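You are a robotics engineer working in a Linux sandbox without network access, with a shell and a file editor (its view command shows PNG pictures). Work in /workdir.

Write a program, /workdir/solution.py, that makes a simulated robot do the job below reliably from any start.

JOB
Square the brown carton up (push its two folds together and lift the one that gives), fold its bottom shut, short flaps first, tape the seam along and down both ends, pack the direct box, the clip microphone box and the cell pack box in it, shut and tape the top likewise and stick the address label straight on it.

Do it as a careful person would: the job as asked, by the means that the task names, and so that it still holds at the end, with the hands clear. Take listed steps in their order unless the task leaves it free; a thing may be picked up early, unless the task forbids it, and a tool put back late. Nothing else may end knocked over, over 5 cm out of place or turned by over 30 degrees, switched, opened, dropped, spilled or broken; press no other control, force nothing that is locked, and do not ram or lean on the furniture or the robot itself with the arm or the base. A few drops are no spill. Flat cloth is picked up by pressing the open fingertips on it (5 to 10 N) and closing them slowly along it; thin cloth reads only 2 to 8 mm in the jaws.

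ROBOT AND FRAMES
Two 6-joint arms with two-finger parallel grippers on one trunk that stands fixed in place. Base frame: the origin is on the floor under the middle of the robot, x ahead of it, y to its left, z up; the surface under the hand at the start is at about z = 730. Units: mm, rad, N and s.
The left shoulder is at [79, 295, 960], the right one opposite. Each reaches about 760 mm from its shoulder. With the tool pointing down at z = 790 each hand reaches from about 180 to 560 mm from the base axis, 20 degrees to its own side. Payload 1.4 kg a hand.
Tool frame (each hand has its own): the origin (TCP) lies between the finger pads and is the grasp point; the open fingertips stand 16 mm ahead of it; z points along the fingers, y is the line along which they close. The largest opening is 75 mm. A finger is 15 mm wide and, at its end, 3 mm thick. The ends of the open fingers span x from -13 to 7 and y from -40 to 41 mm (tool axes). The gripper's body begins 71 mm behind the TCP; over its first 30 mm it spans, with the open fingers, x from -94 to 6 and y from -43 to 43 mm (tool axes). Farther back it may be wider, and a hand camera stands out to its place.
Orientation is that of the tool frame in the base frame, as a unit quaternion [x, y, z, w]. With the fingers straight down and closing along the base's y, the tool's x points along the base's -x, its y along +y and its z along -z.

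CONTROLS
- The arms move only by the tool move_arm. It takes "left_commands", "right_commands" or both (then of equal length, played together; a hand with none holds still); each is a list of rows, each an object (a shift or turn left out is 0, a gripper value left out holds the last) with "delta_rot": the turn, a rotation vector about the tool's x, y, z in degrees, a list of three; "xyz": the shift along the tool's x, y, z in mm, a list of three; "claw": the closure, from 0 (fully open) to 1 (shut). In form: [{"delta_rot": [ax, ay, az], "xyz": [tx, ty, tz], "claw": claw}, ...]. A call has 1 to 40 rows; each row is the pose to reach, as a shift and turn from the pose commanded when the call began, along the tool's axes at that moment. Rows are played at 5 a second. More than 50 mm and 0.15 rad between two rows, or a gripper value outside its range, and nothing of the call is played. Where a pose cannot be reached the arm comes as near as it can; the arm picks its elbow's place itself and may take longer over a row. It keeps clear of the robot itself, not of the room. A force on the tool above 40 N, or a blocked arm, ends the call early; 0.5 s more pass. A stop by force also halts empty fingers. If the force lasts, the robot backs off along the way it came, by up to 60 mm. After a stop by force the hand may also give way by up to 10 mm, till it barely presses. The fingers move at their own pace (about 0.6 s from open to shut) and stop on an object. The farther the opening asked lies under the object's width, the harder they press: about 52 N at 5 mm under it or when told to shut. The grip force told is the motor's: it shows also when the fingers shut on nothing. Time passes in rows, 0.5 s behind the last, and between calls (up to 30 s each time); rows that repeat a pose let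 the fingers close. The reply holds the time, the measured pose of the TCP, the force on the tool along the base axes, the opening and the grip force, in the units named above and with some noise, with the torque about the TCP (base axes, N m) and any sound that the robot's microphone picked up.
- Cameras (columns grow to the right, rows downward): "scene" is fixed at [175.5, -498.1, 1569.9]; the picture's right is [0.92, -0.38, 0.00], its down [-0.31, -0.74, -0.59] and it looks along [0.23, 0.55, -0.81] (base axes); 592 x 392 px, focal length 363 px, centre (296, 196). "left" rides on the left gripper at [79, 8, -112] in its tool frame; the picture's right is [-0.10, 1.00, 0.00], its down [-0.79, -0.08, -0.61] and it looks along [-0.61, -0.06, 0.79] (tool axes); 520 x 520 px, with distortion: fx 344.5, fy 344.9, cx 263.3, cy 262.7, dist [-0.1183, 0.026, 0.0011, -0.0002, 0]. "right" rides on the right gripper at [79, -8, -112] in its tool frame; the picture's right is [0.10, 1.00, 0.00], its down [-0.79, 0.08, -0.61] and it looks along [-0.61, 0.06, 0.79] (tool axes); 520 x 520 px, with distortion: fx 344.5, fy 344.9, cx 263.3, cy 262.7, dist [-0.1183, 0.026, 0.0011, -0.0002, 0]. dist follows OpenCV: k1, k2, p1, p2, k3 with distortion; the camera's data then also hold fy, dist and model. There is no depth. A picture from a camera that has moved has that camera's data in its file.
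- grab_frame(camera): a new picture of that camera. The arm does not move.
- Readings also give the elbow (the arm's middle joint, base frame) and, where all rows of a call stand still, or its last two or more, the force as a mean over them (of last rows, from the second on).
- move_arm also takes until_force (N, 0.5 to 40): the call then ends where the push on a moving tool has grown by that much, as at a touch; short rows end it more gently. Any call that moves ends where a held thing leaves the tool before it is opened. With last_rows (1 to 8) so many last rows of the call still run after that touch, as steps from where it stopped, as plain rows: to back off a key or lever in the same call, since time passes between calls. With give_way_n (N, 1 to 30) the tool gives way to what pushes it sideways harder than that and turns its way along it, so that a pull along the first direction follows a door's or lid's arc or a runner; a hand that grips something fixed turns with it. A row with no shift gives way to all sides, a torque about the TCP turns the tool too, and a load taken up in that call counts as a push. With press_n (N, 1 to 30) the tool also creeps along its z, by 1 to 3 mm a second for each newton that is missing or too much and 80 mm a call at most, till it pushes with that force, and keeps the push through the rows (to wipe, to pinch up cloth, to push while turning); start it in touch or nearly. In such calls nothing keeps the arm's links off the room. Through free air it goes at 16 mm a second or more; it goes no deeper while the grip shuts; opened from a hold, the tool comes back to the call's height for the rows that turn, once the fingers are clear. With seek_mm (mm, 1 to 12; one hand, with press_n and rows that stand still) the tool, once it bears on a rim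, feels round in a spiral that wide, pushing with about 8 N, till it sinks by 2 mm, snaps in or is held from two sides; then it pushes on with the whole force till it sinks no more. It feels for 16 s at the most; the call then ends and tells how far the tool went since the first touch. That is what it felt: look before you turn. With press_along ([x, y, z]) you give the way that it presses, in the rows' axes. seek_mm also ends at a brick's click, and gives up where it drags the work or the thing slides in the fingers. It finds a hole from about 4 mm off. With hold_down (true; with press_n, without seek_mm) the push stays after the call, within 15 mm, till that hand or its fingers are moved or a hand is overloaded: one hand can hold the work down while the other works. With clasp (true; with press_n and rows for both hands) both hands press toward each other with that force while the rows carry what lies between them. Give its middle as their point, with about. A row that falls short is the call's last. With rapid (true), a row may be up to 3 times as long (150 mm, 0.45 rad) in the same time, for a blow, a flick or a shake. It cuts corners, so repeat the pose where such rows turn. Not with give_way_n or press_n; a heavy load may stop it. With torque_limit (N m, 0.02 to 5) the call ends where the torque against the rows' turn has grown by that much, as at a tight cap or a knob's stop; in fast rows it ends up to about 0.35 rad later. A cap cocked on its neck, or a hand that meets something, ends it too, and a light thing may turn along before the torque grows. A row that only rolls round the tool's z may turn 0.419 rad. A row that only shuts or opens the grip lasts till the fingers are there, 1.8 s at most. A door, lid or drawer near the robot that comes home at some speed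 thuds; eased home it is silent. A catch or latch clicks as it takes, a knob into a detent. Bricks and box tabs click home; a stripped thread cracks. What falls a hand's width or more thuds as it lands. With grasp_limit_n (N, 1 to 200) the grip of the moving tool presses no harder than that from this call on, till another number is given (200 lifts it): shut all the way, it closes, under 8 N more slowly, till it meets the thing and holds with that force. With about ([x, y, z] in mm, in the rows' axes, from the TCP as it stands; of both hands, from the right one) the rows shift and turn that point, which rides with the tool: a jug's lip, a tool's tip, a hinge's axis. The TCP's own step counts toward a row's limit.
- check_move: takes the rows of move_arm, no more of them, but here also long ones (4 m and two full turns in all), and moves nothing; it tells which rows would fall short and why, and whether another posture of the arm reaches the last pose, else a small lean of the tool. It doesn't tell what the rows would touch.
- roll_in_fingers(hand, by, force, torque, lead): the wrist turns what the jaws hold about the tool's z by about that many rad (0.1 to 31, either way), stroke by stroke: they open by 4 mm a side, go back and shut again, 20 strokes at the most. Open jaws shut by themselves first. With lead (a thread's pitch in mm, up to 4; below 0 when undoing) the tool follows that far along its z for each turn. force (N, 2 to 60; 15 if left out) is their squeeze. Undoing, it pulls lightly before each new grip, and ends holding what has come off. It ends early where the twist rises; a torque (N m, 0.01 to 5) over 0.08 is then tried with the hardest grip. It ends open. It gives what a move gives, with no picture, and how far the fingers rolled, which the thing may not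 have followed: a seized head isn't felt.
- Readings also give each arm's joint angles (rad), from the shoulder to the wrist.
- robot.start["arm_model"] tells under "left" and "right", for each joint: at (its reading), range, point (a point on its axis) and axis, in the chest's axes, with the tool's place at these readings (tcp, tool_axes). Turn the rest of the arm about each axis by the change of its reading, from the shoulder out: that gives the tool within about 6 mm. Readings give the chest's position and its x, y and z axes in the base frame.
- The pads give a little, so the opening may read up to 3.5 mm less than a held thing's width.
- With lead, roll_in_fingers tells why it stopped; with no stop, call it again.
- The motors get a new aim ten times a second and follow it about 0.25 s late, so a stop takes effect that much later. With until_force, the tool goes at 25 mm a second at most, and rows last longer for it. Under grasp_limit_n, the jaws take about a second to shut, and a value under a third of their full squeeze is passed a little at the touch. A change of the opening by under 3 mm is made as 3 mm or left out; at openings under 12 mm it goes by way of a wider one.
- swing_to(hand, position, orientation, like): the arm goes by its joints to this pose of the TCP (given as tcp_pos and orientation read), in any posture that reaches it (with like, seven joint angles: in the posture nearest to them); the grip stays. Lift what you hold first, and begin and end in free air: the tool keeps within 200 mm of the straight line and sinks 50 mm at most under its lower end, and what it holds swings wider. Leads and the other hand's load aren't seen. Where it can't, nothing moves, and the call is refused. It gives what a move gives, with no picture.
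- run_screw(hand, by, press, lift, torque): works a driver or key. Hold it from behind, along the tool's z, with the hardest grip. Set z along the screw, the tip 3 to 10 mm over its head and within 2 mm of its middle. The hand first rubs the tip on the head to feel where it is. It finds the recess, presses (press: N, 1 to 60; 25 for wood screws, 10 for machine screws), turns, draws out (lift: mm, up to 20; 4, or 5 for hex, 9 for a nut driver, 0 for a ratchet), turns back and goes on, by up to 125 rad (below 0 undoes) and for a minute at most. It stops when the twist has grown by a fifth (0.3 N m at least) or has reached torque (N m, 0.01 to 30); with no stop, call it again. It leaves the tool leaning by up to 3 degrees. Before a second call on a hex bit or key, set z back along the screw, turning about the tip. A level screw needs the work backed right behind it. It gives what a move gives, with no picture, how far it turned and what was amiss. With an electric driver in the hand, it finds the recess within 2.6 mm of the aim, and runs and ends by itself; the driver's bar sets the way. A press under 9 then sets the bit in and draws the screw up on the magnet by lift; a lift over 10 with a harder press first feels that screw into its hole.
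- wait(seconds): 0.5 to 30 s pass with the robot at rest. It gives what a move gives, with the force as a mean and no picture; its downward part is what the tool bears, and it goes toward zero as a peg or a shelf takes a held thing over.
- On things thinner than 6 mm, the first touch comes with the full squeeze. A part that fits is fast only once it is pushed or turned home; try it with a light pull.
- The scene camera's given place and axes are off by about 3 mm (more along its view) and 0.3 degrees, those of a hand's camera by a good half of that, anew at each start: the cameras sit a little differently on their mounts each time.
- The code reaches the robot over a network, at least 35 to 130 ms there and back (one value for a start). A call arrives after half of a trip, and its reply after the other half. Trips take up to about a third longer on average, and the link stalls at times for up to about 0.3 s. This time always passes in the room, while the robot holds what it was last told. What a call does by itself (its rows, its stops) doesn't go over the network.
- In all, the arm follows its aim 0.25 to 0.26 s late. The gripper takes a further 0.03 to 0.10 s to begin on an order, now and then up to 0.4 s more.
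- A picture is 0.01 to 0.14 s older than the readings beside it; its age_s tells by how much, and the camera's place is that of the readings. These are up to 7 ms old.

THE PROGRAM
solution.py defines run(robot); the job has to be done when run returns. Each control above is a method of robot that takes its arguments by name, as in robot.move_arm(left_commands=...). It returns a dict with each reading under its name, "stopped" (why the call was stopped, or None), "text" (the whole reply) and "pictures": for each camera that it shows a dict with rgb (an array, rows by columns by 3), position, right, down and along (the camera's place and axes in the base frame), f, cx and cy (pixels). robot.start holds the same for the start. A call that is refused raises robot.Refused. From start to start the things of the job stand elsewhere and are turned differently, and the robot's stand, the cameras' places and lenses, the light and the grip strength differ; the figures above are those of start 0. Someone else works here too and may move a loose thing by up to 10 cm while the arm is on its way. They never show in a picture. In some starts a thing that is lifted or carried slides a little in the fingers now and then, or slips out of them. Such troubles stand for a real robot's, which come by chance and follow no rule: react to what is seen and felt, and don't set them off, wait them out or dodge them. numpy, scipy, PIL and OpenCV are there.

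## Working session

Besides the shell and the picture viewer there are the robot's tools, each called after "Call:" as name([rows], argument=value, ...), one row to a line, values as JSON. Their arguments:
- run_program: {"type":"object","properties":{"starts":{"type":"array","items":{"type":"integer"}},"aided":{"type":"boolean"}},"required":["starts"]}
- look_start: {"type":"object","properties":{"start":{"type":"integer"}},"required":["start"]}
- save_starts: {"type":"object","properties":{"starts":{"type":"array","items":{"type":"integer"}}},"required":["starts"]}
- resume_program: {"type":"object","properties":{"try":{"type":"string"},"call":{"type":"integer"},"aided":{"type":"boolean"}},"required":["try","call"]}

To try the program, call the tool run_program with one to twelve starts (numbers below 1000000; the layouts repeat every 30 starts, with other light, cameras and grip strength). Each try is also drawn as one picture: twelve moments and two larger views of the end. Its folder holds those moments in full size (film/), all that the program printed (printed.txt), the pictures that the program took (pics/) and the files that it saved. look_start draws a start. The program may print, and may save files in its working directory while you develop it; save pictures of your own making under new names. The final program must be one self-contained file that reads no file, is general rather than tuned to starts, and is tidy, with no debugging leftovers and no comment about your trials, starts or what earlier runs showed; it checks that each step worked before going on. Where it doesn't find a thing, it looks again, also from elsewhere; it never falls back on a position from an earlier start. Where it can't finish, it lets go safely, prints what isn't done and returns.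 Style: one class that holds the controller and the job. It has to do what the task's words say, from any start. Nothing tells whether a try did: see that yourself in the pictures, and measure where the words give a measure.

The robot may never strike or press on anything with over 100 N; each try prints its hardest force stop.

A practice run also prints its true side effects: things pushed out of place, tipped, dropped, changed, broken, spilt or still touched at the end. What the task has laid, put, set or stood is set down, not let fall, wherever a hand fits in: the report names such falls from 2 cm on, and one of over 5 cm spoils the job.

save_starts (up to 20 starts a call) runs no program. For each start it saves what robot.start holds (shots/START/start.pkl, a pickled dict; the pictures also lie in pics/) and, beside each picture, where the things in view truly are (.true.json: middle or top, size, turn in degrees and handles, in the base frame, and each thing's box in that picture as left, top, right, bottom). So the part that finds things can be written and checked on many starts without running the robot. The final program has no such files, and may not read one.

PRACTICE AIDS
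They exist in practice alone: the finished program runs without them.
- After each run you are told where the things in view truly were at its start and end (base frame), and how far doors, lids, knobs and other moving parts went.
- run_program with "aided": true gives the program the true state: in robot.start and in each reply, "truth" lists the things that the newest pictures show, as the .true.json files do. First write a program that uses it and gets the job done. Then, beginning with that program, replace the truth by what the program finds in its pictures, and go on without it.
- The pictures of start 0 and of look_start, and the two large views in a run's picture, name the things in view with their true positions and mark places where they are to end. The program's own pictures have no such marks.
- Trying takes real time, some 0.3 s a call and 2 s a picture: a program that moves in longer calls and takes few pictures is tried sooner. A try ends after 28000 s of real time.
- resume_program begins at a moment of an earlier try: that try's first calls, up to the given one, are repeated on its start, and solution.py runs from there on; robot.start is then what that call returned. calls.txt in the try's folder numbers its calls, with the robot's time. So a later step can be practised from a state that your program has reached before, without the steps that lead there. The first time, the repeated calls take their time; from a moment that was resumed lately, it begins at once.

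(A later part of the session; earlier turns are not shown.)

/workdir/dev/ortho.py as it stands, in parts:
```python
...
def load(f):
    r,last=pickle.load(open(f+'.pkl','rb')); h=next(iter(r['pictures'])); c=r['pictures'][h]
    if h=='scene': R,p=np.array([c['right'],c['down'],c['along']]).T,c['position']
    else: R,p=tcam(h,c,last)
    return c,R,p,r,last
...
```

```bash
cd /workdir && for e in e14 e18 e19 e21 e20 e22; do echo "#### $e"; cat dev/$e.py; done
```

```text
#### e14
EDGE={'left':A(0,-3,16),'right':A(0,-30,16)}; TH={'left':6,'right':3}
def edge(d,h): p,T=d.pose(h); return p+T@EDGE[h]
def trial(d,name,ll,lr,zr,lift=12,Fs=(3,6,10,14,18,22)):
    d.pic('scene'); c,Q,a=carton(d); U=unit(Q[:,0]*A(1,1,0)); Y=rz(np.degrees(np.arctan2(-U[0],U[1]))); c=A(c[0],c[1],0)
    T={'left':Y@rx(-ll)@DOWN,'right':Y@rx(lr)@DOWN}; Z={'left':6*np.sin(np.radians(ll))-1,'right':zr}; off={h:A(0,0,0) for h in SIDE}
    def P(h,dy,z): return tip(c+SIDE[h]*U*(174+dy)+A(0,0,730+z)+off[h],T[h],EDGE[h])
    def both(dy,z,**k): d.go(**{h:P(h,dy,z[h] if isinstance(z,dict) else z) for h in SIDE},**k)
    d.jgo(left=P('left',10,70),right=P('right',10,70),claw={'right':.2,'left':1})
    both(8,18); both(8,-1,step=4,hold=1)
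    z0={h:edge(d,h)[2]-TH[h]*abs(d.pose(h)[1][2,1])+.5 for h in SIDE}; o=name+f" z0 {z0['left']:.1f} {z0['right']:.1f}"
    for h in SIDE: off[h][2]=z0[h]-730
    off['left']-=U*5
    both(6,{h:Z[h]+4 for h in SIDE},step=5); both(2,Z,step=3,hold=1)
    off['right'][2]+=z0['right']+zr-edge(d,'right')[2]
    for dy in np.arange(0,-12,-1.5):
        hh=edge(d,'right')[2]-z0['right']
        both(dy,Z,step=2,hold=1)
        lag=(d.cmd['right'][0]+d.cmd['right'][1]@EDGE['right']-edge(d,'right'))@U
        if lag>2.2: break
    o+=f" dy{dy} h {edge(d,'left')[2]-z0['left']:.1f} {hh:.1f}>{edge(d,'right')[2]-z0['right']:.1f}"
    E={h:edge(d,h) for h in SIDE}
    def Pf(h,F,up): p=E[h]-SIDE[h]*U*(.35*F+up**2/690)+A(0,0,up); return push(h,tip(p,T[h],EDGE[h]),(p,-SIDE[h]*U*F-A(0,0,2+.1*F)*(h=='left')))
    for F in Fs:
        d.go(left=Pf('left',F,0),right=Pf('right',F,lift*min(1,max(0,F-3)/7)),step=4,hold=1); d.pic('scene'); c2,Q2,a=carton(d)
        e=Q2.T@(edge(d,'right')-A(0,0,z0['right']-730)-c2); f=Q2.T@(edge(d,'left')-A(0,0,z0['left']-730)-c2)
        o+=f" | F{-d.F('right')@U:.0f} a{a:.1f} r{e[1]-2.4:.0f} l{f[1]+2.4:.0f}"
        if a>4 or (F>5 and -d.F('right')@U<1.5): break
    print(o)
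    return E,U,T,off
def run(robot):
    d=Dev(robot)
    d.jgo(left=tip(A(410,35,850),DOWN),right=tip(A(438,-345,850),DOWN),claw={'right':1,'left':1})
    d.go(left=tip(A(410,35,745),DOWN)); d.go(left=tip(A(415,260,745),DOWN),step=12); d.go(left=tip(A(425,200,820),DOWN))
    R=rz(-20)@ry(-15)@DOWN
    d.jgo(left=tip(A(528,18,820),R)); d.go(left=tip(A(528,18,746),R)); d.go(left=tip(A(515,170,746),R),step=12);  d.go(left=tip(A(500,150,850),R))
    E,U,T,off=trial(d,'pop',33,30,9.5); Z=A(0,0,1); a0=carton(d)[2]; foot=A(*E['right'][:2],734)+U*143
    def st(a,sh,F,g):
        c,s=np.cos(np.radians(a)),np.sin(np.radians(a)); p=foot-U*sh-U*(141*c+2*s)+Z*(140*s-g); l=E['left']-U*(sh+.35*F)
        b=np.radians(a*.41); f=U*np.cos(b)+Z*np.sin(b)
        return push('left',tip(l,T['left'],EDGE['left']),(l,-U*F-Z*1.5)),push('right',tip(p,T['right'],EDGE['right']),(p,f*F))
    S=[st(a,0,np.interp(a,(7,20,37,65,90),(16,16,9,5,3.5)),np.interp(a,(15,90),(0,3))) for a in np.linspace(12,90,14)]
    for k in(3,7,14):
        d.path(left=[s[0] for s in S[{3:0,7:3,14:7}[k]:k]],right=[s[1] for s in S[{3:0,7:3,14:7}[k]:k]],step=10,hold=1); d.snap(f'a{k}',('scene','right'))
    def P(a,lean,N=6,H=2,up=0):
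        c,s=np.cos(np.radians(a)),np.sin(np.radians(a)); p=foot-U*(140*c+2)+Z*(140*s+up)
        return push('right',tip(p,rx(lean)@DOWN,EDGE['right']),(p,U*H-Z*N))
    T=rx(-33)@DOWN
    d.go(right=P(95,30))
    d.go(left=tip(A(438,40,745),T)); d.go(left=tip(A(438,140,790),T)); d.jgo(left=HOME['left']); d.snap('a',hands=['right'])
    a=95
    for top in(135,150):
        d.path(right=[P(b,np.interp(b,(100,130),(30,12))) for b in np.linspace(a,top,6)],step=10,hold=2); d.snap(f'p{top}',hands=['right'])
        a=top-58
        d.path(right=[P(b,np.interp(b,(100,130),(30,12)),4,0) for b in np.linspace(top,a,8)],step=10,hold=2); d.snap(f'q{top}',hands=['right'])
    d.go(right=P(a,30,0,0,10)); d.rel('right',A(0,-80,10)); d.snap('r'); d.wait(20); d.snap('r2')
#### e18
def fork(edge,pitch,gam,depth,low=0):
    """right tool with the flap edge depth mm inside the tips and low mm under the middle"""
    B=ry(90-pitch); R=tool(B@rz(gam)@A(1,0,0),y=B@A(0,0,-1))
    return edge+R@A(0,-low,depth-16),R
def run(robot):
    d=Dev(robot); d.pic('scene'); c,Q,_=carton(d)
    def E(a,c): return c+ry(a)@A(-121,0,72)
    piv=c+A(121,0,-74)
    def C(a): return piv-ry(a)@A(121,0,-74)
    e0=E(0,c); g=20
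    d.jgo(right=(A(330,-240,950),DOWN),claw={'right':.4})
    d.jgo(right=fork(e0,58,g,-35,5))
    d.go(right=fork(e0,58,g,28,5),step=10,hold=1); d.snap('a',('scene','right'),['right'])
    d.path(right=[fork(E(a,C(a)),58,g,28,np.interp(a,(0,10),(5,18))) for a in(0,4,10,17,24,32)],step=12,hold=1); d.snap('b',('scene','right'),['right'])
    d.play({'right':[lerp(d.cmd['right'],fork(E(32,C(32)),58,g,28,0),k/5) for k in range(1,6)]},{'right':list(np.linspace(.5,1,5))},grasp_limit_n=15); d.grip('right',1,3); d.snap('c',('scene','right'),['right'])
    c1=A(440,-110,851); L=[]
    for t in np.linspace(0,1,8):
        a=32+58*t; cc=C(32)+(c1-C(32))*min(1,t*1.5); cc[2]=C(a)[2]+10*min(1,4*t)
        L.append(fork(E(a,cc),90-a,g,28))
    d.path(right=L[:4],hold=1); d.snap('d',hands=['right'])
    d.path(right=L[4:],hold=1); d.snap('e',hands=['right'])
    d.go(right=fork(E(90,c1),0,g,28),step=4,hold=1); d.snap('f',hands=['right'])
    d.grip('right',.6,3); d.go(right=fork(E(90,c1),20,g,-10)); d.jgo(right=(A(330,-340,990),DOWN)); d.snap('g',hands=['right'])
#### e19
def run(robot):
    d=Dev(robot)
    d.grip('right',.6,3); p,R=d.cmd['right']; d.go(right=(p+A(0,0,45),ry(-20)@R)); d.go(right=(A(470,-270,1010),ry(-25)@R)); d.jgo(right=(A(440,-255,985),side('right',50)),claw={'right':1})
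    c,Y=stand(d); d.snap('s',hands=['right'])
    def S(h,a,F=0,r=56,out=0):
        s=SIDE[h]; t=np.radians(a); al=A(0,-s*np.sin(t),np.cos(t)); n=A(0,s*np.cos(t),np.sin(t))
        p=c+Y@(A(0,s*102,47)+al*r+n*(2+out)); R=Y@side(h,np.interp(a,(0,90,135),(52,45,36)))
        return push(h,tip(p,R,(np.interp(a,(35,60),(-9,6)),0,16)),(p,-Y@n*F))
    d.jgo(left=S('left',0,0,110,60),claw={'left':1}); d.go(**{h:S(h,0,0,56,25) for h in SIDE}); d.go(**{h:S(h,0,0,56,2) for h in SIDE},step=8,hold=1); d.snap('a')
    a=0
    for top in(45,90,120,135):
        d.path(**{h:[S(h,b,min(5,1+b/4)) for b in np.linspace(a,top,7)[1:]] for h in SIDE},step=10,hold=2); d.snap(f'f{top}'); a=top
        if top>=120:
            a=65; d.path(**{h:[S(h,b,0) for b in np.linspace(top,a,7)[1:]] for h in SIDE},step=10,hold=2); d.snap(f'g{top}')
    d.go(**{h:(d.cmd[h][0]+A(0,SIDE[h]*60,60),d.cmd[h][1]) for h in SIDE}); d.snap('h')
#### e21
def run(robot):
    d=Dev(robot); c,Y=stand(d)
    def S(h,a,F=0,r=56,out=0):
        s=SIDE[h]; t=np.radians(a); al=A(0,-s*np.sin(t),np.cos(t)); n=A(0,s*np.cos(t),np.sin(t))
        p=c+Y@(A(0,s*102,47)+al*r+n*(2+out)); R=Y@side(h,np.interp(a,(0,90,135,160),(52,45,36,25)))
        return push(h,tip(p,R,(np.interp(a,(35,60),(-9,6)),0,16)),(p,-Y@n*F))
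    d.go(**{h:S(h,60) for h in SIDE})
    for k,(top,w) in enumerate(((133,0),(133,25),(133,0),(150,0))):
        d.path(**{h:[S(h,b,4) for b in np.linspace(70,top,7)] for h in SIDE},step=10,hold=2)
        if w: d.wait(w)
        d.snap(f'f{k}',hands=())
        d.path(**{h:[S(h,b,0) for b in np.linspace(top,60,7)[1:]] for h in SIDE},step=30,hold=0); d.snap(f'g{k}',hands=())
        d.wait(10); d.snap(f'h{k}',hands=())
#### e20
def run(robot):
    d=Dev(robot); c,Y=stand(d)
    def Lg(h,a,F=0,r=56,out=0,up=0):
        s=SIDE[h]; t=np.radians(a); al=A(-s*np.sin(t),0,np.cos(t)); n=A(s*np.cos(t),0,np.sin(t))
        p=c+Y@(A(s*72,s*4,51+up)+al*r+n*(2+out+5*np.cos(t))); R=Y@side(h,52,8)
        return push(h,tip(p,R,(6*np.sin(t),0,16)),(p,-Y@n*F))
    d.go(**{h:(d.cmd[h][0]+A(0,SIDE[h]*50,65),d.cmd[h][1]) for h in SIDE})
    d.go(**{h:(d.cmd[h][0]+Y@A(SIDE[h]*100,0,0),Lg(h,0)[1]) for h in SIDE}); d.go(**{h:Lg(h,0,0,56,18) for h in SIDE}); d.go(**{h:Lg(h,0,0,56,2) for h in SIDE},step=8,hold=1); d.snap('a')
    a=0
    for top in(30,45,60,80,90,100):
        d.path(**{h:[Lg(h,b,min(6,1+b/4)) for b in np.linspace(a,top,4)[1:]] for h in SIDE},step=10,hold=2); d.snap(f'f{top}'); a=top
        if abs(d.F('right')).max()>11: return
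    d.path(**{h:[Lg(h,b,0) for b in np.linspace(a,35,7)[1:]] for h in SIDE},step=10,hold=2); d.snap('g')
    d.go(**{h:(d.cmd[h][0]+A(0,SIDE[h]*80,40),d.cmd[h][1]) for h in SIDE}); d.snap('h')
#### e22
def run(robot):
    d=Dev(robot); c,Y=stand(d)
    d.go(**{h:tip(c+Y@A(SIDE[h]*28,SIDE[h]*15,110),side(h,52,8)) for h in SIDE},step=10)
    d.go(**{h:tip(c+Y@A(0,SIDE[h]*110,125),side(h,52,8)) for h in SIDE}); d.snap('a',hands=())
    d.jgo(right=(A(400,-400,950),DOWN))
    takegun(d); d.snap('b',hands=['right']); gshow(d)
    c,Y=stand(d)
    def H(a,F=0,r=52,up=0):
        t=np.radians(a); p=c+Y@A(0,80,51+r*np.cos(t)+2*np.sin(t)+up); w=2*(72-r*np.sin(t))
        return push('left',tip(p,Y@side('left',45,0),(6,0,16)),(p,A(0,0,-F))),1-w/75
    d.go(left=H(48,0,52,25)[0],claw={'left':H(48)[1]})
    S=[H(a,np.interp(a,(45,90),(0,10))) for a in np.linspace(45,90,10)]
    d.play({'left':[s[0] for s in S]+[S[-1][0]]*2},{'left':[s[1] for s in S]+[S[-1][1]]*2}); d.snap('c',('scene','left'))
    psi=90+np.degrees(np.arctan2(Y[1,0],Y[0,0]))
    d.jgo(right=gun(c+Y@A(0,-230,40),gunR(psi,75))); d.go(right=gun(c+Y@A(0,-140,0),gunR(psi,90)),hold=2); d.snap('d',('scene','left','right')); gshow(d)
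```

```bash
cd /workdir && for e in e35 e30 e31 e33 e34 e37 e38; do echo "#### $e"; cat dev/$e.py; done; echo; cat dev/caps.py; cat dev/mk.py dev/l.sh dev/s.sh dev/v.py
```

```text
#### e35
def run(robot):
    d=Dev(robot); d.jgo(left=(A(460,60,960),side('left',52,8)),right=(A(400,-220,960),side('right',52,8)),claw={'left':1,'right':1}); c,Y=stand(d)
    def Lg(h,a,F=0,r=56,out=0,up=0):
        s=SIDE[h]; t=np.radians(a); al=A(-s*np.sin(t),0,np.cos(t)); n=A(s*np.cos(t),0,np.sin(t))
        p=c+Y@(A(s*72,s*4,51+up)+al*r+n*(2+out+5*np.cos(t))); R=Y@side(h,52,8)
        return push(h,tip(p,R,(6*np.sin(t),0,16)),(p,-Y@n*F))
    d.go(**{h:Lg(h,0,0,56,28,50) for h in SIDE}); d.go(**{h:Lg(h,0,0,56,18) for h in SIDE}); d.go(**{h:Lg(h,0,0,56,2) for h in SIDE},step=8,hold=1)
    d.path(**{h:[Lg(h,b,min(6,1+b/4)) for b in np.linspace(0,95,14)[1:]] for h in SIDE},step=10,hold=2); d.snap('a'); d.wait(15)
    d.go(**{h:tip(c+Y@A(SIDE[h]*28,SIDE[h]*15,110),side(h,52,8)) for h in SIDE},step=10)
    d.go(**{h:tip(c+Y@A(0,SIDE[h]*110,125),side(h,52,8)) for h in SIDE}); d.snap('b',hands=())
    d.jgo(right=(A(400,-400,950),DOWN)); d.pic('right'); c2=A(429,-411,759); y2=60
    W=lambda P,cc,y:push('right',P,(A(cc[0],cc[1],759)+rz(y)@A(25,0,0),A(0,0,3.5)))
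    d.jgo(right=lying(c2,y2,G2,70),claw={'right':.1}); d.go(right=lying(c2,y2,G2,-3),step=15,hold=1); d.grip('right',1,3,grasp_limit_n=200); d.go(right=W(lying(c2,y2,G2,120),c2,y2),step=15); d.pic('right','g_r')
    c,Y=stand(d)
    def H(a,F=0,r=52,up=0):
        t=np.radians(a); p=c+Y@A(0,80,51+r*np.cos(t)+2*np.sin(t)+up); w=2*(72-r*np.sin(t))
        return push('left',tip(p,Y@side('left',45,0),(6,0,16)),(p,A(0,0,-F))),1-w/75
    d.go(left=H(48,0,52,25)[0],claw={'left':H(48)[1]})
    S=[H(a,np.interp(a,(45,90),(0,10))) for a in np.linspace(45,90,10)]
    d.play({'left':[s[0] for s in S]+[S[-1][0]]*2},{'left':[s[1] for s in S]+[S[-1][1]]*2}); d.snap('c')
    psi=90+yawof(Y); t=Tape(d); t.top[2]=836
    d.jgo(right=gun(c+Y@A(0,-230,60),gunR(psi,70))); d.go(right=gun(c+Y@A(0,-140,4),gunR(psi,80)),hold=2); d.snap('d',('scene','right')); gshow(d)
    t.to(-122,-50,80); t.to(-116,-50,80,5); t.to(-116,-25,80,5); t.to(-116,-2,80,5,tag='e')
    t.to(-116,-2,80,1); t.to(-116,8,80); t.to(-106,20,80); t.to(-86,18,76,n=2)
    t.to(-86,12,75,1,-2); t.to(-84,12,75,1,-5); t.to(-80,12,73,1,-7)
    for y in(-60,-40): t.to(y,12,70,1,-7)
    d.rel('left',A(0,15,50),step=8)
    d.rel('left',A(0,100,30)); R=rz(-55)@ry(-45)@rz(45)@DOWN; d.jgo(left=(A(380,380,1100),rz(0)@ry(-55)@DOWN))
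    for y in(-10,20,50,75,88): t.to(y,12,np.interp(y,(-40,75),(70,3)),1,-7,tag='f')
    p=t.top+t.Y@A(10,-45,0)
    d.jgo(left=tip(p+A(60,120,240),rz(-25)@ry(-55)@rz(45)@DOWN),claw={'left':1})
    d.jgo(left=tip(p+A(10,0,60),R)); d.go(left=tip(p+A(0,0,8),R)); d.go(left=push('left',tip(p+A(0,0,2),R),(p,A(0,0,-12))),step=5,hold=1); d.snap('g',('scene','left'),hands=['left'])
    t.to(94,13,3,1); t.to(108,14,3,1); t.to(119,6,3); t.to(120,-12,3); t.to(116,-12,3,-2); t.to(116,-14,3,-5,tag='h')
    for z in(-25,-40,-55): t.to(116,z,3,-5,tag='i')
    t.to(119,-55,3,tag='j')
    d.go(left=tip(p+A(10,0,60),R)); d.jgo(left=tip(p+A(60,120,240),rz(-25)@ry(-55)@rz(45)@DOWN)); d.jgo(left=(A(330,420,1130),rz(15)@ry(-55)@DOWN))
    for y in(126,145,170,195,220): t.to(y,-55,np.interp(y,(120,170),(10,45)),tag=f'l{y}')
    d.rel('right',A(0,0,120)); d.jgo(right=gun(A(440,20,960),gunR(90,45))); d.jgo(right=gun(A(440,-330,950),gunR(90,60))); d.snap('m',hands=())
    d.jgo(right=W(lying(c2,y2,G2,120),c2,y2)); d.go(right=W(lying(c2,y2,G2,10),c2,y2),step=15); d.go(right=lying(c2,y2,G2,-3),step=5,hold=1); d.grip('right',.1,3); d.go(right=lying(c2,y2,G2,120)); d.jgo(right=(A(300,-400,980),DOWN))
    d.jgo(left=look('left',t.c+A(0,104,30),240,side('left',25,15)),claw={'left':0}); d.snap('n',('left','scene'),hands=())
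#### e30
def run(robot):
    d=Dev(robot); c,Y=stand(d); yaw=np.degrees(np.arctan2(Y[1,0],Y[0,0])); F=10
    def S(p,pit,F,out=0,yaw=0):
        o={}
        for h in SIDE:
            n=rz(yaw)@A(0,-SIDE[h],0); o[h]=push(h,strad(h,p,pit,45,104+out-.35*F,yaw),(p-n*104,n*F+A(0,0,.05*F)))
        return o
    p0=c+Y@A(-44,0,0); p1=A(455,-100,0)
    d.jgo(**S(p0+A(-6,0,100),62,0,18,yaw),claw={'left':0,'right':0}); d.go(**S(p0+A(-4,0,0),62,0,15,yaw)); d.go(**S(p0,62,0,3,yaw),step=10); d.snap('s',('scene','left','right')); d.go(**S(p0,62,F,0,yaw),step=6,hold=1); d.snap('a')
    L=[]
    for a in np.linspace(0,90,13):
        t=np.radians(a); p=p0+(p1-p0)*a/90; p[2]=730+121*np.cos(t)+118*np.sin(t)+10*min(1,(95-a)/25)
        L.append(S(p,62-a*.8,F,0,yaw*(1-a/90)))
    for k in(0,4,8):
        d.path(**{h:[l[h] for l in L[k:k+5]] for h in SIDE},step=12,hold=1); d.snap(f'f{k}')
        if abs(carton(d)[1][2,2])>.97: return
    p[2]=730+118; d.go(**S(p,-10,F),step=5,hold=1); d.snap('g'); d.go(**S(p,-10,0,0),step=6); d.go(**S(p+A(0,0,10),0,0,25),step=10); d.go(**S(p+A(0,0,70),10,0,40)); d.snap('b',hands=())
#### e31
def run(robot):
    d=Dev(robot); d.jgo(left=HOME['left'],right=(A(380,-300,980),DOWN)); d.pic('scene'); c,Q,_=carton(d)
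    def E(a,c): return c+ry(a)@A(-121,0,72)
    piv=c+A(55,0,-74)
    def C(a): return piv-ry(a)@A(55,0,-74)
    e0=E(0,c); g=20
    d.jgo(right=(A(330,-240,950),DOWN),claw={'right':.4})
    d.jgo(right=fork(e0,58,g,-35,5))
    d.go(right=fork(e0,58,g,28,5),step=10,hold=1); d.snap('a',('scene','right'),['right'])
    d.path(right=[fork(E(a,C(a)),58,g,28,np.interp(a,(0,10),(5,18))) for a in(0,4,10,17,24,32)],step=12,hold=1); d.snap('b',('scene','right'),['right'])
    d.play({'right':[lerp(d.cmd['right'],fork(E(32,C(32)),58,g,28,0),k/5) for k in range(1,6)]},{'right':list(np.linspace(.5,1,5))},grasp_limit_n=15); d.grip('right',1,3); d.snap('c',('scene','right'),['right'])
    c1=A(410,-60,851); L=[]
    for t in np.linspace(0,1,8):
        a=32+58*t; cc=C(32)+(c1-C(32))*min(1,t*1.5); cc[2]=C(a)[2]+10*min(1,4*t)
        L.append(fork(E(a,cc),90-a,g,28))
    d.path(right=L[:4],hold=1); d.snap('d',hands=['right'])
    d.path(right=L[4:],hold=1); d.snap('e',hands=['right'])
    c1[2]=785
    d.go(right=fork(E(90,c1),0,g,28),step=4,hold=1); d.snap('f',hands=['right'])
    d.grip('right',.6,3); p,R=d.cmd['right']; d.go(right=(p+A(0,0,60),ry(-15)@R)); d.jgo(right=(A(330,-340,990),DOWN)); d.snap('g',hands=['right'])
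    tg=A(610,104,805)
    for k,R in enumerate((rz(-20)@ry(-30)@DOWN,rz(-45)@ry(-55)@DOWN)):
        d.jgo(left=look('left',tg,230,R,(0,-.35)),claw={'left':0}); d.snap(f'l{k}',('left',),())
    print(d.truth['address label'],d.truth['label feeder'])
#### e33
def put(d,name,c,az,off,th=0,lean=0):
    w=DIM[name][1]; G=lambda u,l=lean:grasp(c,az,name,off,th,u,l)
    p,R=G(0,0); hi=(A(p[0],p[1],955),rx(-th-8)@R); d.jgo(left=(A(380,250,955),hi[1])); d.go(left=hi,hold=1); d.go(left=G(95,lean/2))
    d.go(left=G(12),step=15,hold=2); d.show(name[:2]+'1',['left']); d.go(left=G(1),step=5,hold=2)
    d.grip('left',1-(w+8)/75,3); d.snap(name[:2]+'2',('scene',),['left']); print(d.truth[name]['centre'],d.truth[name]['yaw']); return G
def up(d):
    p,R=d.cmd['left']; d.go(left=(A(p[0],p[1],870),R)); d.go(left=(A(p[0],p[1],945),rx(-10)@rz(-90)@DOWN)); d.jgo(left=(A(380,250,945),rx(-10)@rz(-90)@DOWN))
def run(robot):
    d=Dev(robot); d.pic('scene'); d.pic('left'); d.jgo(left=(A(330,300,980),DOWN)); d.pic('scene'); d.pic('left'); d.jgo(left=(A(480,300,980),ry(-15)@DOWN)); d.pic('left'); d.pic('scene'); print({k:(v['centre'],v['yaw']) for k,v in d.truth.items() if 'box' in k})
    n='clip microphone box'; pick(d,n,45,0,141); park(d,n,A(330,330,730),100,45)
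    n='cell pack box'; pick(d,n,0,-10); park(d,n,A(400,400,730),180,0)
    slide(d,A(415,35,0),0); c,Y=stand(d)
    def O(h,a,F=0,r=55,gap=0,up=0):
        s=SIDE[h]; t=np.radians(a); al=A(0,s*np.sin(t),np.cos(t)); n=A(0,s*np.cos(t),-np.sin(t))
        p=c+Y@(A(0,s*102,47+up)+al*r-n*(2+gap)); R=Y@ry(-10)@rx(-s*np.interp(a,(0,70),(8,45)))@DOWN
        return push(h,tip(p,R,(-1.5,-s*25,16)),(p,Y@n*F))
    d.jgo(**{h:O(h,0,0,55,22,45) for h in SIDE},claw={h:1/3 for h in SIDE}); d.go(**{h:O(h,0,0,55,22) for h in SIDE}); d.go(**{h:O(h,0,0,55,2) for h in SIDE},step=8)
    d.path(**{h:[O(h,a,min(4,1+a/5)) for a in np.linspace(5,75,8)] for h in SIDE},step=10,hold=3); d.snap('o')
    d.path(**{h:[O(h,a) for a in np.linspace(65,25,5)] for h in SIDE},step=15); d.go(**{h:O(h,25,0,100,10,20) for h in SIDE})
    d.jgo(right=(A(330,-340,990),DOWN),left=(A(380,250,955),rz(-60)@DOWN)); c,Y=stand(d); d.snap('s',hands=()); az=90+yawof(Y); f=A(c[0],c[1],738)
    n='direct box'; pick(d,n,28); G=put(d,n,f+Y@A(-7,-28,0),az,28)
    def N(x,z,lean): return tip(f+Y@A(x,-14,z),Y@ry(lean)@rx(-3)@rz(-90)@DOWN,(-1.5,0,16))
    d.go(left=G(30)); d.grip('left',1,2); d.go(left=N(28,52,-10)); d.go(left=N(28,25,-10),step=10); d.go(left=N(-17,25,6),step=10,hold=1); d.snap('n',('scene',),['left']); print(d.truth[n]['centre'],d.truth[n]['yaw'])
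    d.go(left=N(0,50,0)); up(d)
    c,Y=stand(d); az=90+yawof(Y); f=A(c[0],c[1],738)
    n='clip microphone box'; pick(d,n,30); G=put(d,n,f+Y@A(20,-30,0),az,30,0,-8); d.go(left=G(40)); up(d)
    c,Y=stand(d); az=90+yawof(Y); f=A(c[0],c[1],738)
    n='cell pack box'; pick(d,n,-8,5); G=put(d,n,f+Y@A(0,63,0),az,-8,5); up(d)
    d.jgo(left=HOME['left']); d.snap('e')
    for n in DIM: print(d.truth[n]['centre'],d.truth[n]['yaw'],d.truth[n].get('tilt'))
    slide(d,A(445,-110,0),6); d.snap('f')
#### e34
def put(d,name,c,az,off,th=0,lean=0):
    w=DIM[name][1]; G=lambda u,l=lean:grasp(c,az,name,off,th,u,l)
    p,R=G(0,0); hi=(A(p[0],p[1],955),rx(-th-12)@R); d.jgo(left=(A(380,250,955),hi[1])); d.go(left=hi,hold=1); d.go(left=G(95,lean/2))
    d.go(left=G(14),step=15,hold=2); d.go(left=G(6),step=5,hold=1)
    d.grip('left',1-(w+6)/75,3); d.snap(name[:2]+'2',('scene',),['left']); print(d.truth[name]['centre'],d.truth[name]['yaw']); return G
def up(d):
    p,R=d.cmd['left']; d.go(left=(A(p[0],p[1],870),R)); d.go(left=(A(p[0],p[1],945),rx(-10)@rz(-90)@DOWN)); d.jgo(left=(A(380,250,945),rx(-10)@rz(-90)@DOWN))
_pick=pick
def pick(d,n,*a):
    for k in range(3):
        _pick(d,n,*a)
        if d.last['left_width']>20 and not d.last['stopped']: return
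        d.grip('left',0,2); d.rel('left',A(0,0,60)); d.pic('left')
def run(robot):
    d=Dev(robot); d.jgo(left=(A(380,300,960),DOWN)); d.pic('left'); slide(d,A(405,55,0),0,z=800); d.jgo(right=(A(330,-340,990),DOWN),left=(A(380,300,960),DOWN))
    d.truth['cell pack box']=dict(centre=[399,420,748],yaw=135); d.truth['clip microphone box']=dict(centre=[330,330,748],yaw=100)
    c,Y=stand(d); az=90+yawof(Y); f=A(c[0],c[1],738)
    n='clip microphone box'; pick(d,n,36); G=put(d,n,f+Y@A(18,-37,0),az,36,0,-8); d.go(left=G(40)); up(d)
    c,Y=stand(d); az=90+yawof(Y); f=A(c[0],c[1],738)
    n='cell pack box'; pick(d,n,-12,0); G=put(d,n,f+Y@A(16,60,0),az,-12,0,-9); up(d)
    d.jgo(left=HOME['left']); d.snap('e')
    for n in DIM: print(d.truth[n]['centre'],d.truth[n]['yaw'],d.truth[n].get('tilt'))
    c,Y=stand(d)
    def S(h,a,F=0,r=56,out=0):
        s=SIDE[h]; t=np.radians(a); al=A(0,-s*np.sin(t),np.cos(t)); n=A(0,s*np.cos(t),np.sin(t))
        p=c+Y@(A(0,s*102,47)+al*r+n*(2+out)); R=Y@side(h,np.interp(a,(0,90,135,160),(52,45,36,25)))
        return push(h,tip(p,R,(np.interp(a,(35,60),(-9,6)),0,16)),(p,-Y@n*F))
    d.jgo(**{h:S(h,0,0,130,75) for h in SIDE},claw={h:1 for h in SIDE}); d.go(**{h:S(h,0,0,35,65) for h in SIDE}); d.go(**{h:S(h,0,2,40,15) for h in SIDE},step=10); d.go(**{h:S(h,0,2) for h in SIDE},step=10,hold=1); d.snap('a')
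    d.path(**{h:[S(h,b,min(5,2+b/4)) for b in np.linspace(0,145,20)[1:]] for h in SIDE},step=10,hold=2); d.snap('b')
    for k,w in enumerate((0,20,30)):
        if k: d.path(**{h:[S(h,b,5) for b in np.linspace(70,145,7)] for h in SIDE},step=10,hold=2); d.wait(w)
        d.path(**{h:[S(h,b,0) for b in np.linspace(145,55,7)[1:]] for h in SIDE},step=20); d.snap(f'g{k}',hands=())
    d.go(**{h:(d.cmd[h][0]+A(0,SIDE[h]*50,65),d.cmd[h][1]) for h in SIDE})
    slide(d,A(445,-110,0),6,z=800); d.snap('f')
#### e37
def run(robot):
    d=Dev(robot); d.jgo(left=(A(400,200,950),ry(-30)@DOWN)); c,Y=stand(d)
    R=rz(90)@rx(-72)@DOWN; e=A(576,104,805); P=lambda dep,up=0:tip(e+A(dep,0,up),R,(-1.5,0,16))
    L=lambda n:(d.snap(n,('left','scene'),['left']),print({k:d.truth['address label'].get(k) for k in('centre','size','yaw','tilt','foot_top_z')}))
    d.jgo(left=P(-30,90),claw={'left':.65}); d.go(left=P(-15),hold=2); L('a'); d.go(left=P(13),step=6,hold=2); d.grip('left',1,3,grasp_limit_n=200); L('b')
    d.go(left=P(13,15),step=5,hold=1); L('c'); d.go(left=P(10,45),step=5,hold=1); L('d'); d.go(left=P(-10,100),step=10,hold=1); L('e')
    top=c+A(0,0,53)+Y@A(-36,0,0); R2=Y@rx(-60)@DOWN
    Q=lambda y,z:tip(top+Y@A(0,y,z),R2,(-1.5,0,16))
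    d.jgo(left=Q(30,100),hold=2); L('f')
    for z in(60,40,25,12): d.go(left=Q(31,z),step=5,hold=1); L(f'g{z}')
#### e38
def run(robot):
    d=Dev(robot); c,Y=stand(d); top=c+A(0,0,53)+Y@A(-36,0,0); R2=Y@rx(-60)@DOWN
    L=lambda n:(d.snap(n,('left','scene'),['left','right']),print({k:d.truth['address label'].get(k) for k in('centre','size','yaw','tilt','foot_top_z')}))
    Q=lambda y,z:tip(top+Y@A(0,y,z),R2,(-1.5,0,16))
    def Pr(x,y,z,F=0): p=top+Y@A(x,y,z); return push('right',tip(p,Y@ry(-10)@rx(30)@DOWN,(-1.5,0,16)),(p,A(0,0,-F)))
    d.jgo(right=Pr(0,-60,90),claw={'right':1}); d.go(right=Pr(0,-25,12)); d.go(right=Pr(0,-25,0,5),step=4,hold=2); L('a')
    d.go(left=Q(31,14),claw={'left':.86},hold=3); L('b')
    d.go(left=Q(42,14),step=4,hold=1); L('c'); d.go(left=Q(70,20),step=6,hold=1); L('d'); d.go(left=Q(90,60),step=10,hold=1); L('e')
    d.go(right=Pr(0,-25,25),step=10); L('f')
    for y in(0,20,38):
        d.go(right=Pr(0,y,20)); d.go(right=Pr(0,y,0,5),step=5,hold=2); d.go(right=Pr(0,y,20),step=10); L(f'g{y}')
    d.go(right=Pr(0,-80,90)); d.jgo(left=look('left',top+A(0,20,0),150,Y@rx(-65)@DOWN),claw={'left':0}); L('h')

import sys; sys.path.insert(0,'/workdir/dev')
from base import *
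def seg(a,b,ra,rb=None,n=6):
    t=np.linspace(0,1,n)[:,None]; rb=ra if rb is None else rb
    return np.hstack([np.asarray(a,float)*(1-t)+np.asarray(b,float)*t,ra*(1-t)+rb*t])
def handballs(h,w=0):
    return np.vstack([seg((-1,0,10),(-1,0,-60),6,16,5),seg((-1,0,10),(-80,0,-65),6,16,6),seg((-44,-30,-85),(-44,30,-85),30,n=3),seg((-80,-30,-80),(-80,30,-80),16,n=3),seg((-8,-30,-80),(-8,30,-80),16,n=3),
      seg((-44,0,-100),(-44,0,-166),38,n=3),seg((0,0,-110),CAMP[h],15,26,4)])
def balls(h,q):
    P,X,p,R=frames(h,q); H=handballs(h); H=np.hstack([p+H[:,:3]@R.T,H[:,3:]])
    return np.vstack([seg(P[0]-A(0,0,50),P[1],48,n=2),seg(P[1],P[2],36,40,7),seg(P[2],P[3],42,36,7),seg(P[3],P[4],36,38,3),H])
GB=np.vstack([[[38+30*np.cos(t),8+30*np.sin(t),0,28] for t in np.arange(8)*np.pi/4],seg((-140,-17,0),(-20,-17,0),18,n=7),seg((60,-30,0),(130,-38,0),28,n=4)])
def gunballs(roller,Rg): return np.hstack([roller+(GB[:,:3]-ROLLER)@Rg.T,GB[:,3:]])
def dist(a,b): return (np.linalg.norm(a[:,None,:3]-b[None,:,:3],axis=2)-a[:,3:]-b[:,3]).min()
def jm(q):
    if q is None: return -1
    m=np.minimum(q-LO,HI-q); m[2]=min(m[2],q[2]-0.40); return m.min()
#!/usr/bin/env python3
# mk.py eN [run call]: builds solution.py; embeds the commanded pose of that moment
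import sys,json,glob,os
s=open('/workdir/dev/base.py').read()
if len(sys.argv)>2:
    R=glob.glob(f'/workdir/runs/{int(sys.argv[2]):03d}_*')[0]
    t={int(l.split()[0]):float(l.split()[1]) for l in open(R+'/calls.txt') if l.split()[0].isdigit()}[int(sys.argv[3])]
    L=[json.loads(l) for l in open(R+'/cmd.txt')]; e=[x for x in L if x[0]<=t+.11][-1]; print(R,t,e[0])
    s=s.replace('RESUME=None','RESUME='+json.dumps(e[1]))
open('/workdir/solution.py','w').write(s+open(f'/workdir/dev/{sys.argv[1]}.py').read())
#!/bin/bash
R=$(ls -d /workdir/runs/* | tail -1); ln -sfn $R /workdir/last; echo $R; cat $R/log.txt | cut -c1-${1:-260}; tail -5 $R/printed.txt
#!/bin/bash
/workdir/dev/l.sh 400 | sed -E 's/ [BFlr][bt]f=-?0\b//g; s/ Bw=[0-9]+//; s/ rw=[0-9]+//; s/ t=[0-9.]+//; s/ w=0.0//g' | tr -s ' ' | awk '/^ /{printf " ;%s",$0;next}{printf "\n%s",$0}END{print ""}' | cut -c1-${1:-230}
#!/usr/bin/env python3
# usage: v.py cols scale [crop x0,y0,x1,y1 for scene] names...   (from last/)
import sys,cv2,os
sys.path.insert(0,'/workdir/dev')
from mont import mont
a=sys.argv[1:]; cols=int(a[0]); sc=float(a[1]); crop=None; ims=[]
for f in a[2:]:
    if ',' in f: crop=[int(v) for v in f.split(',')]; continue
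    if f=='-': crop=None; continue
    p=f if f.endswith('.png') else f'/workdir/last/{f}.png'
    im=cv2.imread(p)
    if im is None: print('missing',p); continue
    if crop: im=im[crop[1]:crop[3],crop[0]:crop[2]]
    ims.append((f,im))
H=max(i.shape[0] for _,i in ims)*sc
o=[]
for f,im in ims:
    k=H/im.shape[0]; im=cv2.resize(im,None,fx=k,fy=k,interpolation=cv2.INTER_CUBIC if k>1 else cv2.INTER_AREA)
    cv2.putText(im,os.path.basename(f),(4,16),0,0.55,(0,0,255),2); o.append(im)
M=mont(o,cols); k=min(1,1500/M.shape[1],1100/M.shape[0]); cv2.imwrite('/workdir/view/a.png',cv2.resize(M,None,fx=k,fy=k,interpolation=cv2.INTER_AREA))
```

```bash
cd /workdir && cat dev/fitmodel3.py; cat dev/summ2.py | head -50; python3 dev/summ2.py; ls shots/0 shots/0/pics; python3 -c "
import json;d=json.load(open('shots/16/pics/000_scene.true.json'));print(json.dumps(d)[:5000])"
```

```text
import sys,pickle; sys.path.insert(0,'dev')
from base import *
from scipy.optimize import least_squares
D=pickle.load(open('dev/cal.pkl','rb'))
def pred(h,q,c,x,play=0):
    p0,R0=fk(h,q); Rc=np.array([c['right'],c['down'],c['along']]).T
    p,R=fk(h,q+x[:6]+play); B=A(60,300*SIDE[h],920); Rb=rv(x[12:15]); p=B+Rb@(p-B)+x[15:18]*100; R=Rb@R
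    return p+R@(R0.T@(c['position']-p0)+x[9:12]*100),R@rv(x[6:9])@R0.T@Rc
for run in sorted({d[0] for d in D}):
  for h in SIDE:
    S=[d for d in D if d[0]==run and d[1]==h and d[7]<0.9 and len(d[4][0])>100]
    sig=np.r_[[.05]*6,[.003]*3,[.015]*3,.02,.02,.002,[.2]*3]
    def err(x,pl=None):
        r=[]
        for i,(_,_,q,c,(X,V,N),R,p,e) in enumerate(S):
            pp,RR=pred(h,q,c,x,0 if pl is None else pl[i]); r.append(((proj(c,X[::4],RR,pp)-V[::4])*N[::4]).sum(1))
        return r
    f=least_squares(lambda x:np.r_[np.concatenate(err(x)),3*x/sig],np.zeros(18),loss='soft_l1'); x=f.x
    print(run[-2:],h[0],'dq',np.degrees(x[:6]).round(2),'cam',np.degrees(x[6:9]).round(1),(x[9:12]*100).round(1),'b',np.degrees(x[12:15]).round(2),(x[15:18]*100).round(1),'px',np.array([np.median(np.abs(r)) for r in err(x)]).round(1))
import json,pickle,glob,os,numpy as np
L={}
for s in range(40):
    T=L.setdefault(s%30,{})
    for c in ['scene','left','right']:
        for t in json.load(open(f'shots/{s}/pics/000_{c}.true.json'))['things']:
            if s>=30 and t['name'] in T and 'centre' in t and t['centre']!=T[t['name']]['centre']: print('diff',s,t['name'],t['centre'],T[t['name']]['centre'])
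            T.setdefault(t['name'],t)
pickle.dump(L,open('dev/layouts.pkl','wb'))
for s,T in L.items():
    o=f'{s:2d} '
    for n,k in [('brown carton inside','C'),('direct box','D'),('clip microphone box','M'),('cell pack box','P'),('address label','L'),('blue tape gun','G'),('carton leaflet','F')]:
        t=T.get(n)
        if t: 
            c=t.get('centre',t.get('top')); o+=f"{k}({c[0]:.0f},{c[1]:4.0f},{t['yaw']:4.0f}) "
        else: o+=k+'(---,----,----) '
    print(o)
diff 36 address label [604.0, 238.0, 805.0] [605.0, 238.0, 805.0]
diff 36 brown carton front top flap [506.0, 30.0, 732.0] [506.0, 29.0, 732.0]
diff 36 blue tape gun [441.0, -444.0, 759.0] [440.0, -444.0, 759.0]
diff 36 address label [604.0, 238.0, 805.0] [605.0, 238.0, 805.0]
diff 36 brown carton front top flap [506.0, 30.0, 732.0] [506.0, 29.0, 732.0]
diff 36 blue tape gun [441.0, -444.0, 759.0] [440.0, -444.0, 759.0]
diff 36 address label [604.0, 238.0, 805.0] [605.0, 238.0, 805.0]
diff 36 brown carton front top flap [506.0, 30.0, 732.0] [506.0, 29.0, 732.0]
diff 36 blue tape gun [441.0, -444.0, 759.0] [440.0, -444.0, 759.0]
 0 C(375,-103, -88) D(346, 303, -24) M(342, 172, -60) P(452,  90,  -5) L(499, 265, -63) G(---,----,----) F(---,----,----) 
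 1 C(422,-151,   0) D(501,  58, -10) M(306, 127,-127) P(489, 185,-161) L(644, 152,-113) G(462,-462,  31) F(765,-215, -89) 
 2 C(414,-232,  63) D(496, 145,-172) M(360, 142,  49) P(607,-166, 123) L(635,  45,-108) G(485,-507,  11) F(783,-374, -95) 
 3 C(493,-136, -90) D(518, 104, -93) M(439, 157,-106) P(594,  23,-115) L(721,  54, -90) G(562,-522,  10) F(---,----,----) 
 4 C(346,-190, -61) D(538,  72, 164) M(357, 216, 148) P(626,-163,  32) L(643, 101,-101) G(513,-507,   8) F(795,-261, -91) 
 5 C(412,-170, -96) D(407, 251,-124) M(346,  73, -77) P(552, 100, 179) L(651,  95, -86) G(---,----,----) F(775,-253, -93) 
 6 C(401, -49, -53) D(404, 174, -96) M(318, 242, -81) P(501, 210,-101) L(605, 238, -76) G(440,-444,  10) F(---,----,----) 
 7 C(342,-168, -87) D(480, 199,-158) M(392,  61, 113) P(582,-133,  24) L(646,  71,-106) G(517,-458,   5) F(---,----,----) 
 8 C(443,-136, -90) D(565,  63,-118) M(341, 125, -95) P(547, 190,   5) L(671,  54, -90) G(512,-522,  10) F(---,----,----) 
 9 C(433, -74, -93) D(541, 152,  86) M(397, 203, -22) P(650, -13, 153) L(699, 186,-102) G(486,-404,   9) F(---,----,----) 
10 C(413,-284, -19) D(379, -25,  11) M(342, 203, -67) P(592, -77, -14) L(647,  62,-100) G(---,----,----) F(---,----,----) 
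11 C(361, -87,-107) D(397, 335,-143) M(402, 199,-168) P(548,  88, -44) L(661, 177, -79) G(---,----,----) F(---,----,----) 
12 C(286,-177, -83) D(403, 186, 135) M(284,  18,  63) P(593, -21,  50) L(514, 127,-106) G(403,-539,  -4) F(737,-307, -92) 
13 C(455,-220, -96) D(438, -60,-179) M(414,  84,  46) P(601,  45,  -2) L(721, -46, -90) G(---,----,----) F(---,----,----) 
14 C(350, -98, -36) D(387, 261,  39) M(261, 229, -52) P(443, 138, -87) L(562, 114, -75) G(408,-405,   0) F(---,----,----) 
15 C(473,-162, -77) D(584,  73,-145) M(397, 187,  59) P(550, 212,-114) L(696, 101, -87) G(---,----,----) F(---,----,----) 
16 C(393, -86, -90) D(439, 210, 133) M(405,  83,  -1) P(526,  56,-176) L(621, 104, -90) G(462,-472,  10) F(---,----,----) 
17 C(392,-284,  -6) D(473,  82,  82) M(375,  55,  99) P(451, -54,  -3) L(571,  57, -86) G(494,-592,  29) F(---,----,----) 
18 C(392,-220, -76) D(402,  -9, 173) M(413, 102, 113) P(528,  62, 106) L(671,  33,-111) G(---,----,----) F(---,----,----) 
19 C(427,-179, -74) D(503,  94, 171) M(401,  42,  97) P(650,  32,-141) L(745,  45, -94) G(---,----,----) F(---,----,----) 
20 C(447,-112, -89) D(400, 166, 100) M(364,  53,  -9) P(493,  96, -14) L(608, 120, -73) G(484,-485,  34) F(---,----,----) 
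21 C(462,-232, -65) D(486,  46, 158) M(503, 144, 165) P(702,  64,   6) L(666, -70, -93) G(---,----,----) F(---,----,----) 
22 C(517,-229,-106) D(651,  64,  40) M(478,   1,  48) P(713, -89, -90) L(770,  62,-115) G(---,----,----) F(---,----,----) 
23 C(272,-251, -61) D(405,  66,-151) M(378, -36,-171) P(556, -94,   5) L(539,  66,-123) G(---,----,----) F(---,----,----) 
24 C(444,-314,-106) D(474,  73,-100) M(369,-133,-138) P(483, -44,-140) L(683, -33,-101) G(---,----,----) F(---,----,----) 
25 C(393,-186, -90) D(419, 144,-176) M(376,   4,  80) P(495,  60, -84) L(621,   4, -90) G(---,----,----) F(---,----,----) 
26 C(499, -74,-150) D(537, 230, 113) M(434, 133,  83) P(343,  98, 126) L(621, 104, -90) G(462,-472,  10) F(---,----,----) 
27 C(404,-106,-104) D(542,  82,  -2) M(369, 103,-163) P(496, 206,-123) L(673, 110, -94) G(---,----,----) F(---,----,----) 
28 C(393, -36, -90) D(417, 293, 174) M(318, 138,  94) P(456, 139,  41) L(621, 154, -90) G(462,-422,  10) F(---,----,----) 
29 C(486,-177,-114) D(431,  33, 121) M(359, 146,  18) P(484, 197,-159) L(715,  49, -62) G(---,----,----) F(---,----,----) 
shots/0:
pics
start.pkl

shots/0/pics:
000_left.json
000_left.png
000_left.true.json
000_right.json
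000_right.png
000_right.true.json
000_scene.json
000_scene.png
000_scene.true.json
{"time_s": 0.0, "things": [{"name": "brown carton", "centre": [438.0, -86.0, 732.0], "size": [200.0, 101.0, 4.0], "yaw": -90.0, "tilt": 0, "foot_top_z": [730.0, 733.0]}, {"name": "direct box", "centre": [439.0, 210.0, 748.0], "size": [100.0, 50.0, 36.0], "yaw": 133.0, "tilt": 0, "foot_top_z": [730.0, 766.0], "box": [201, 282, 227, 327]}, {"name": "brown carton inside", "top": [393.0, -86.0, 803.0], "size": [188.0, 128.0], "yaw": -90.0}, {"name": "clip microphone box", "centre": [405.0, 83.0, 746.0], "size": [110.0, 44.0, 32.0], "yaw": -1.0, "tilt": 0, "foot_top_z": [730.0, 762.0], "box": [270, 277, 285, 302]}, {"name": "cell pack box", "centre": [526.0, 56.0, 745.0], "size": [62.0, 52.0, 30.0], "yaw": -176.0, "tilt": 0, "foot_top_z": [730.0, 760.0]}, {"name": "address label", "centre": [621.0, 104.0, 805.0], "size": [56.0, 90.0, 0.0], "yaw": -90.0, "tilt": 0, "foot_top_z": [804.0, 806.0], "box": [179, 199, 216, 236]}, {"name": "brown carton front bottom flap", "centre": [352.0, -86.0, 732.0], "handles": [[324.0, -54.0, 732.0]], "moves": "turns", "axis": [0.0, 1.0, 0.0], "pivot": [387.0, -86.0, 732.0], "now": 0.0, "shut_open": [90.0, 0.0], "box": [291, 232, 363, 288]}, {"name": "brown carton left bottom flap", "centre": [356.0, -56.0, 738.0], "handles": [[328.0, -78.0, 739.0]], "moves": "turns", "axis": [0.0, -1.0, 0.03], "pivot": [391.0, -56.0, 738.0], "now": 0.0, "shut_open": [90.0, 0.0], "box": [292, 232, 346, 286]}, {"name": "brown carton back bottom flap", "centre": [352.0, -226.0, 741.0], "handles": [[324.0, -258.0, 741.0]], "moves": "turns", "axis": [0.0, -1.0, 0.0], "pivot": [387.0, -226.0, 741.0], "now": 0.0, "shut_open": [90.0, 0.0], "box": [330, 186, 400, 250]}, {"name": "brown carton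 left wall", "centre": [438.0, -56.0, 738.0], "moves": "turns", "axis": [-1.0, 0.0, 0.0], "pivot": [438.0, -126.0, 739.0], "now": 2.0, "shut_open": [90.0, 0.0], "box": [268, 207, 327, 263]}, {"name": "brown carton back wall", "centre": [438.0, -226.0, 741.0], "moves": "turns", "axis": [-1.0, 0.0, 0.0], "pivot": [438.0, -326.0, 739.0], "now": 178.0, "shut_open": [90.0, 0.0], "box": [301, 175, 382, 232]}, {"name": "brown carton left top flap", "centre": [520.0, -56.0, 738.0], "handles": [[548.0, -56.0, 738.0]], "moves": "turns", "axis": [0.0, 1.0, -0.03], "pivot": [485.0, -56.0, 738.0], "now": 0.0, "shut_open": [90.0, 0.0], "box": [260, 190, 302, 237]}, {"name": "brown carton front top flap", "centre": [524.0, -86.0, 732.0], "handles": [[552.0, -86.0, 732.0]], "moves": "turns", "axis": [0.0, -1.0, 0.0], "pivot": [489.0, -86.0, 732.0], "now": 0.0, "shut_open": [90.0, 0.0], "box": [259, 189, 302, 211]}, {"name": "brown carton back top flap", "centre": [524.0, -226.0, 741.0], "handles": [[552.0, -226.0, 741.0]], "moves": "turns", "axis": [0.0, 1.0, 0.0], "pivot": [489.0, -226.0, 741.0], "now": 0.0, "shut_open": [90.0, 0.0], "box": [285, 180, 313, 205]}, {"name": "blue tape gun", "centre": [462.0, -472.0, 759.0], "size": [307.0, 125.0, 58.0], "yaw": 10.0, "tilt": 0, "foot_top_z": [730.0, 788.0], "handles": [[373.0, -505.0, 759.0]], "box": [361, 87, 431, 140]}, {"name": "label feeder", "centre": [659.0, 104.0, 767.0], "size": [120.0, 118.0, 75.0], "yaw": -90.0, "tilt": 0, "foot_top_z": [730.0, 805.0], "box": [157, 179, 219, 246]}]}
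```

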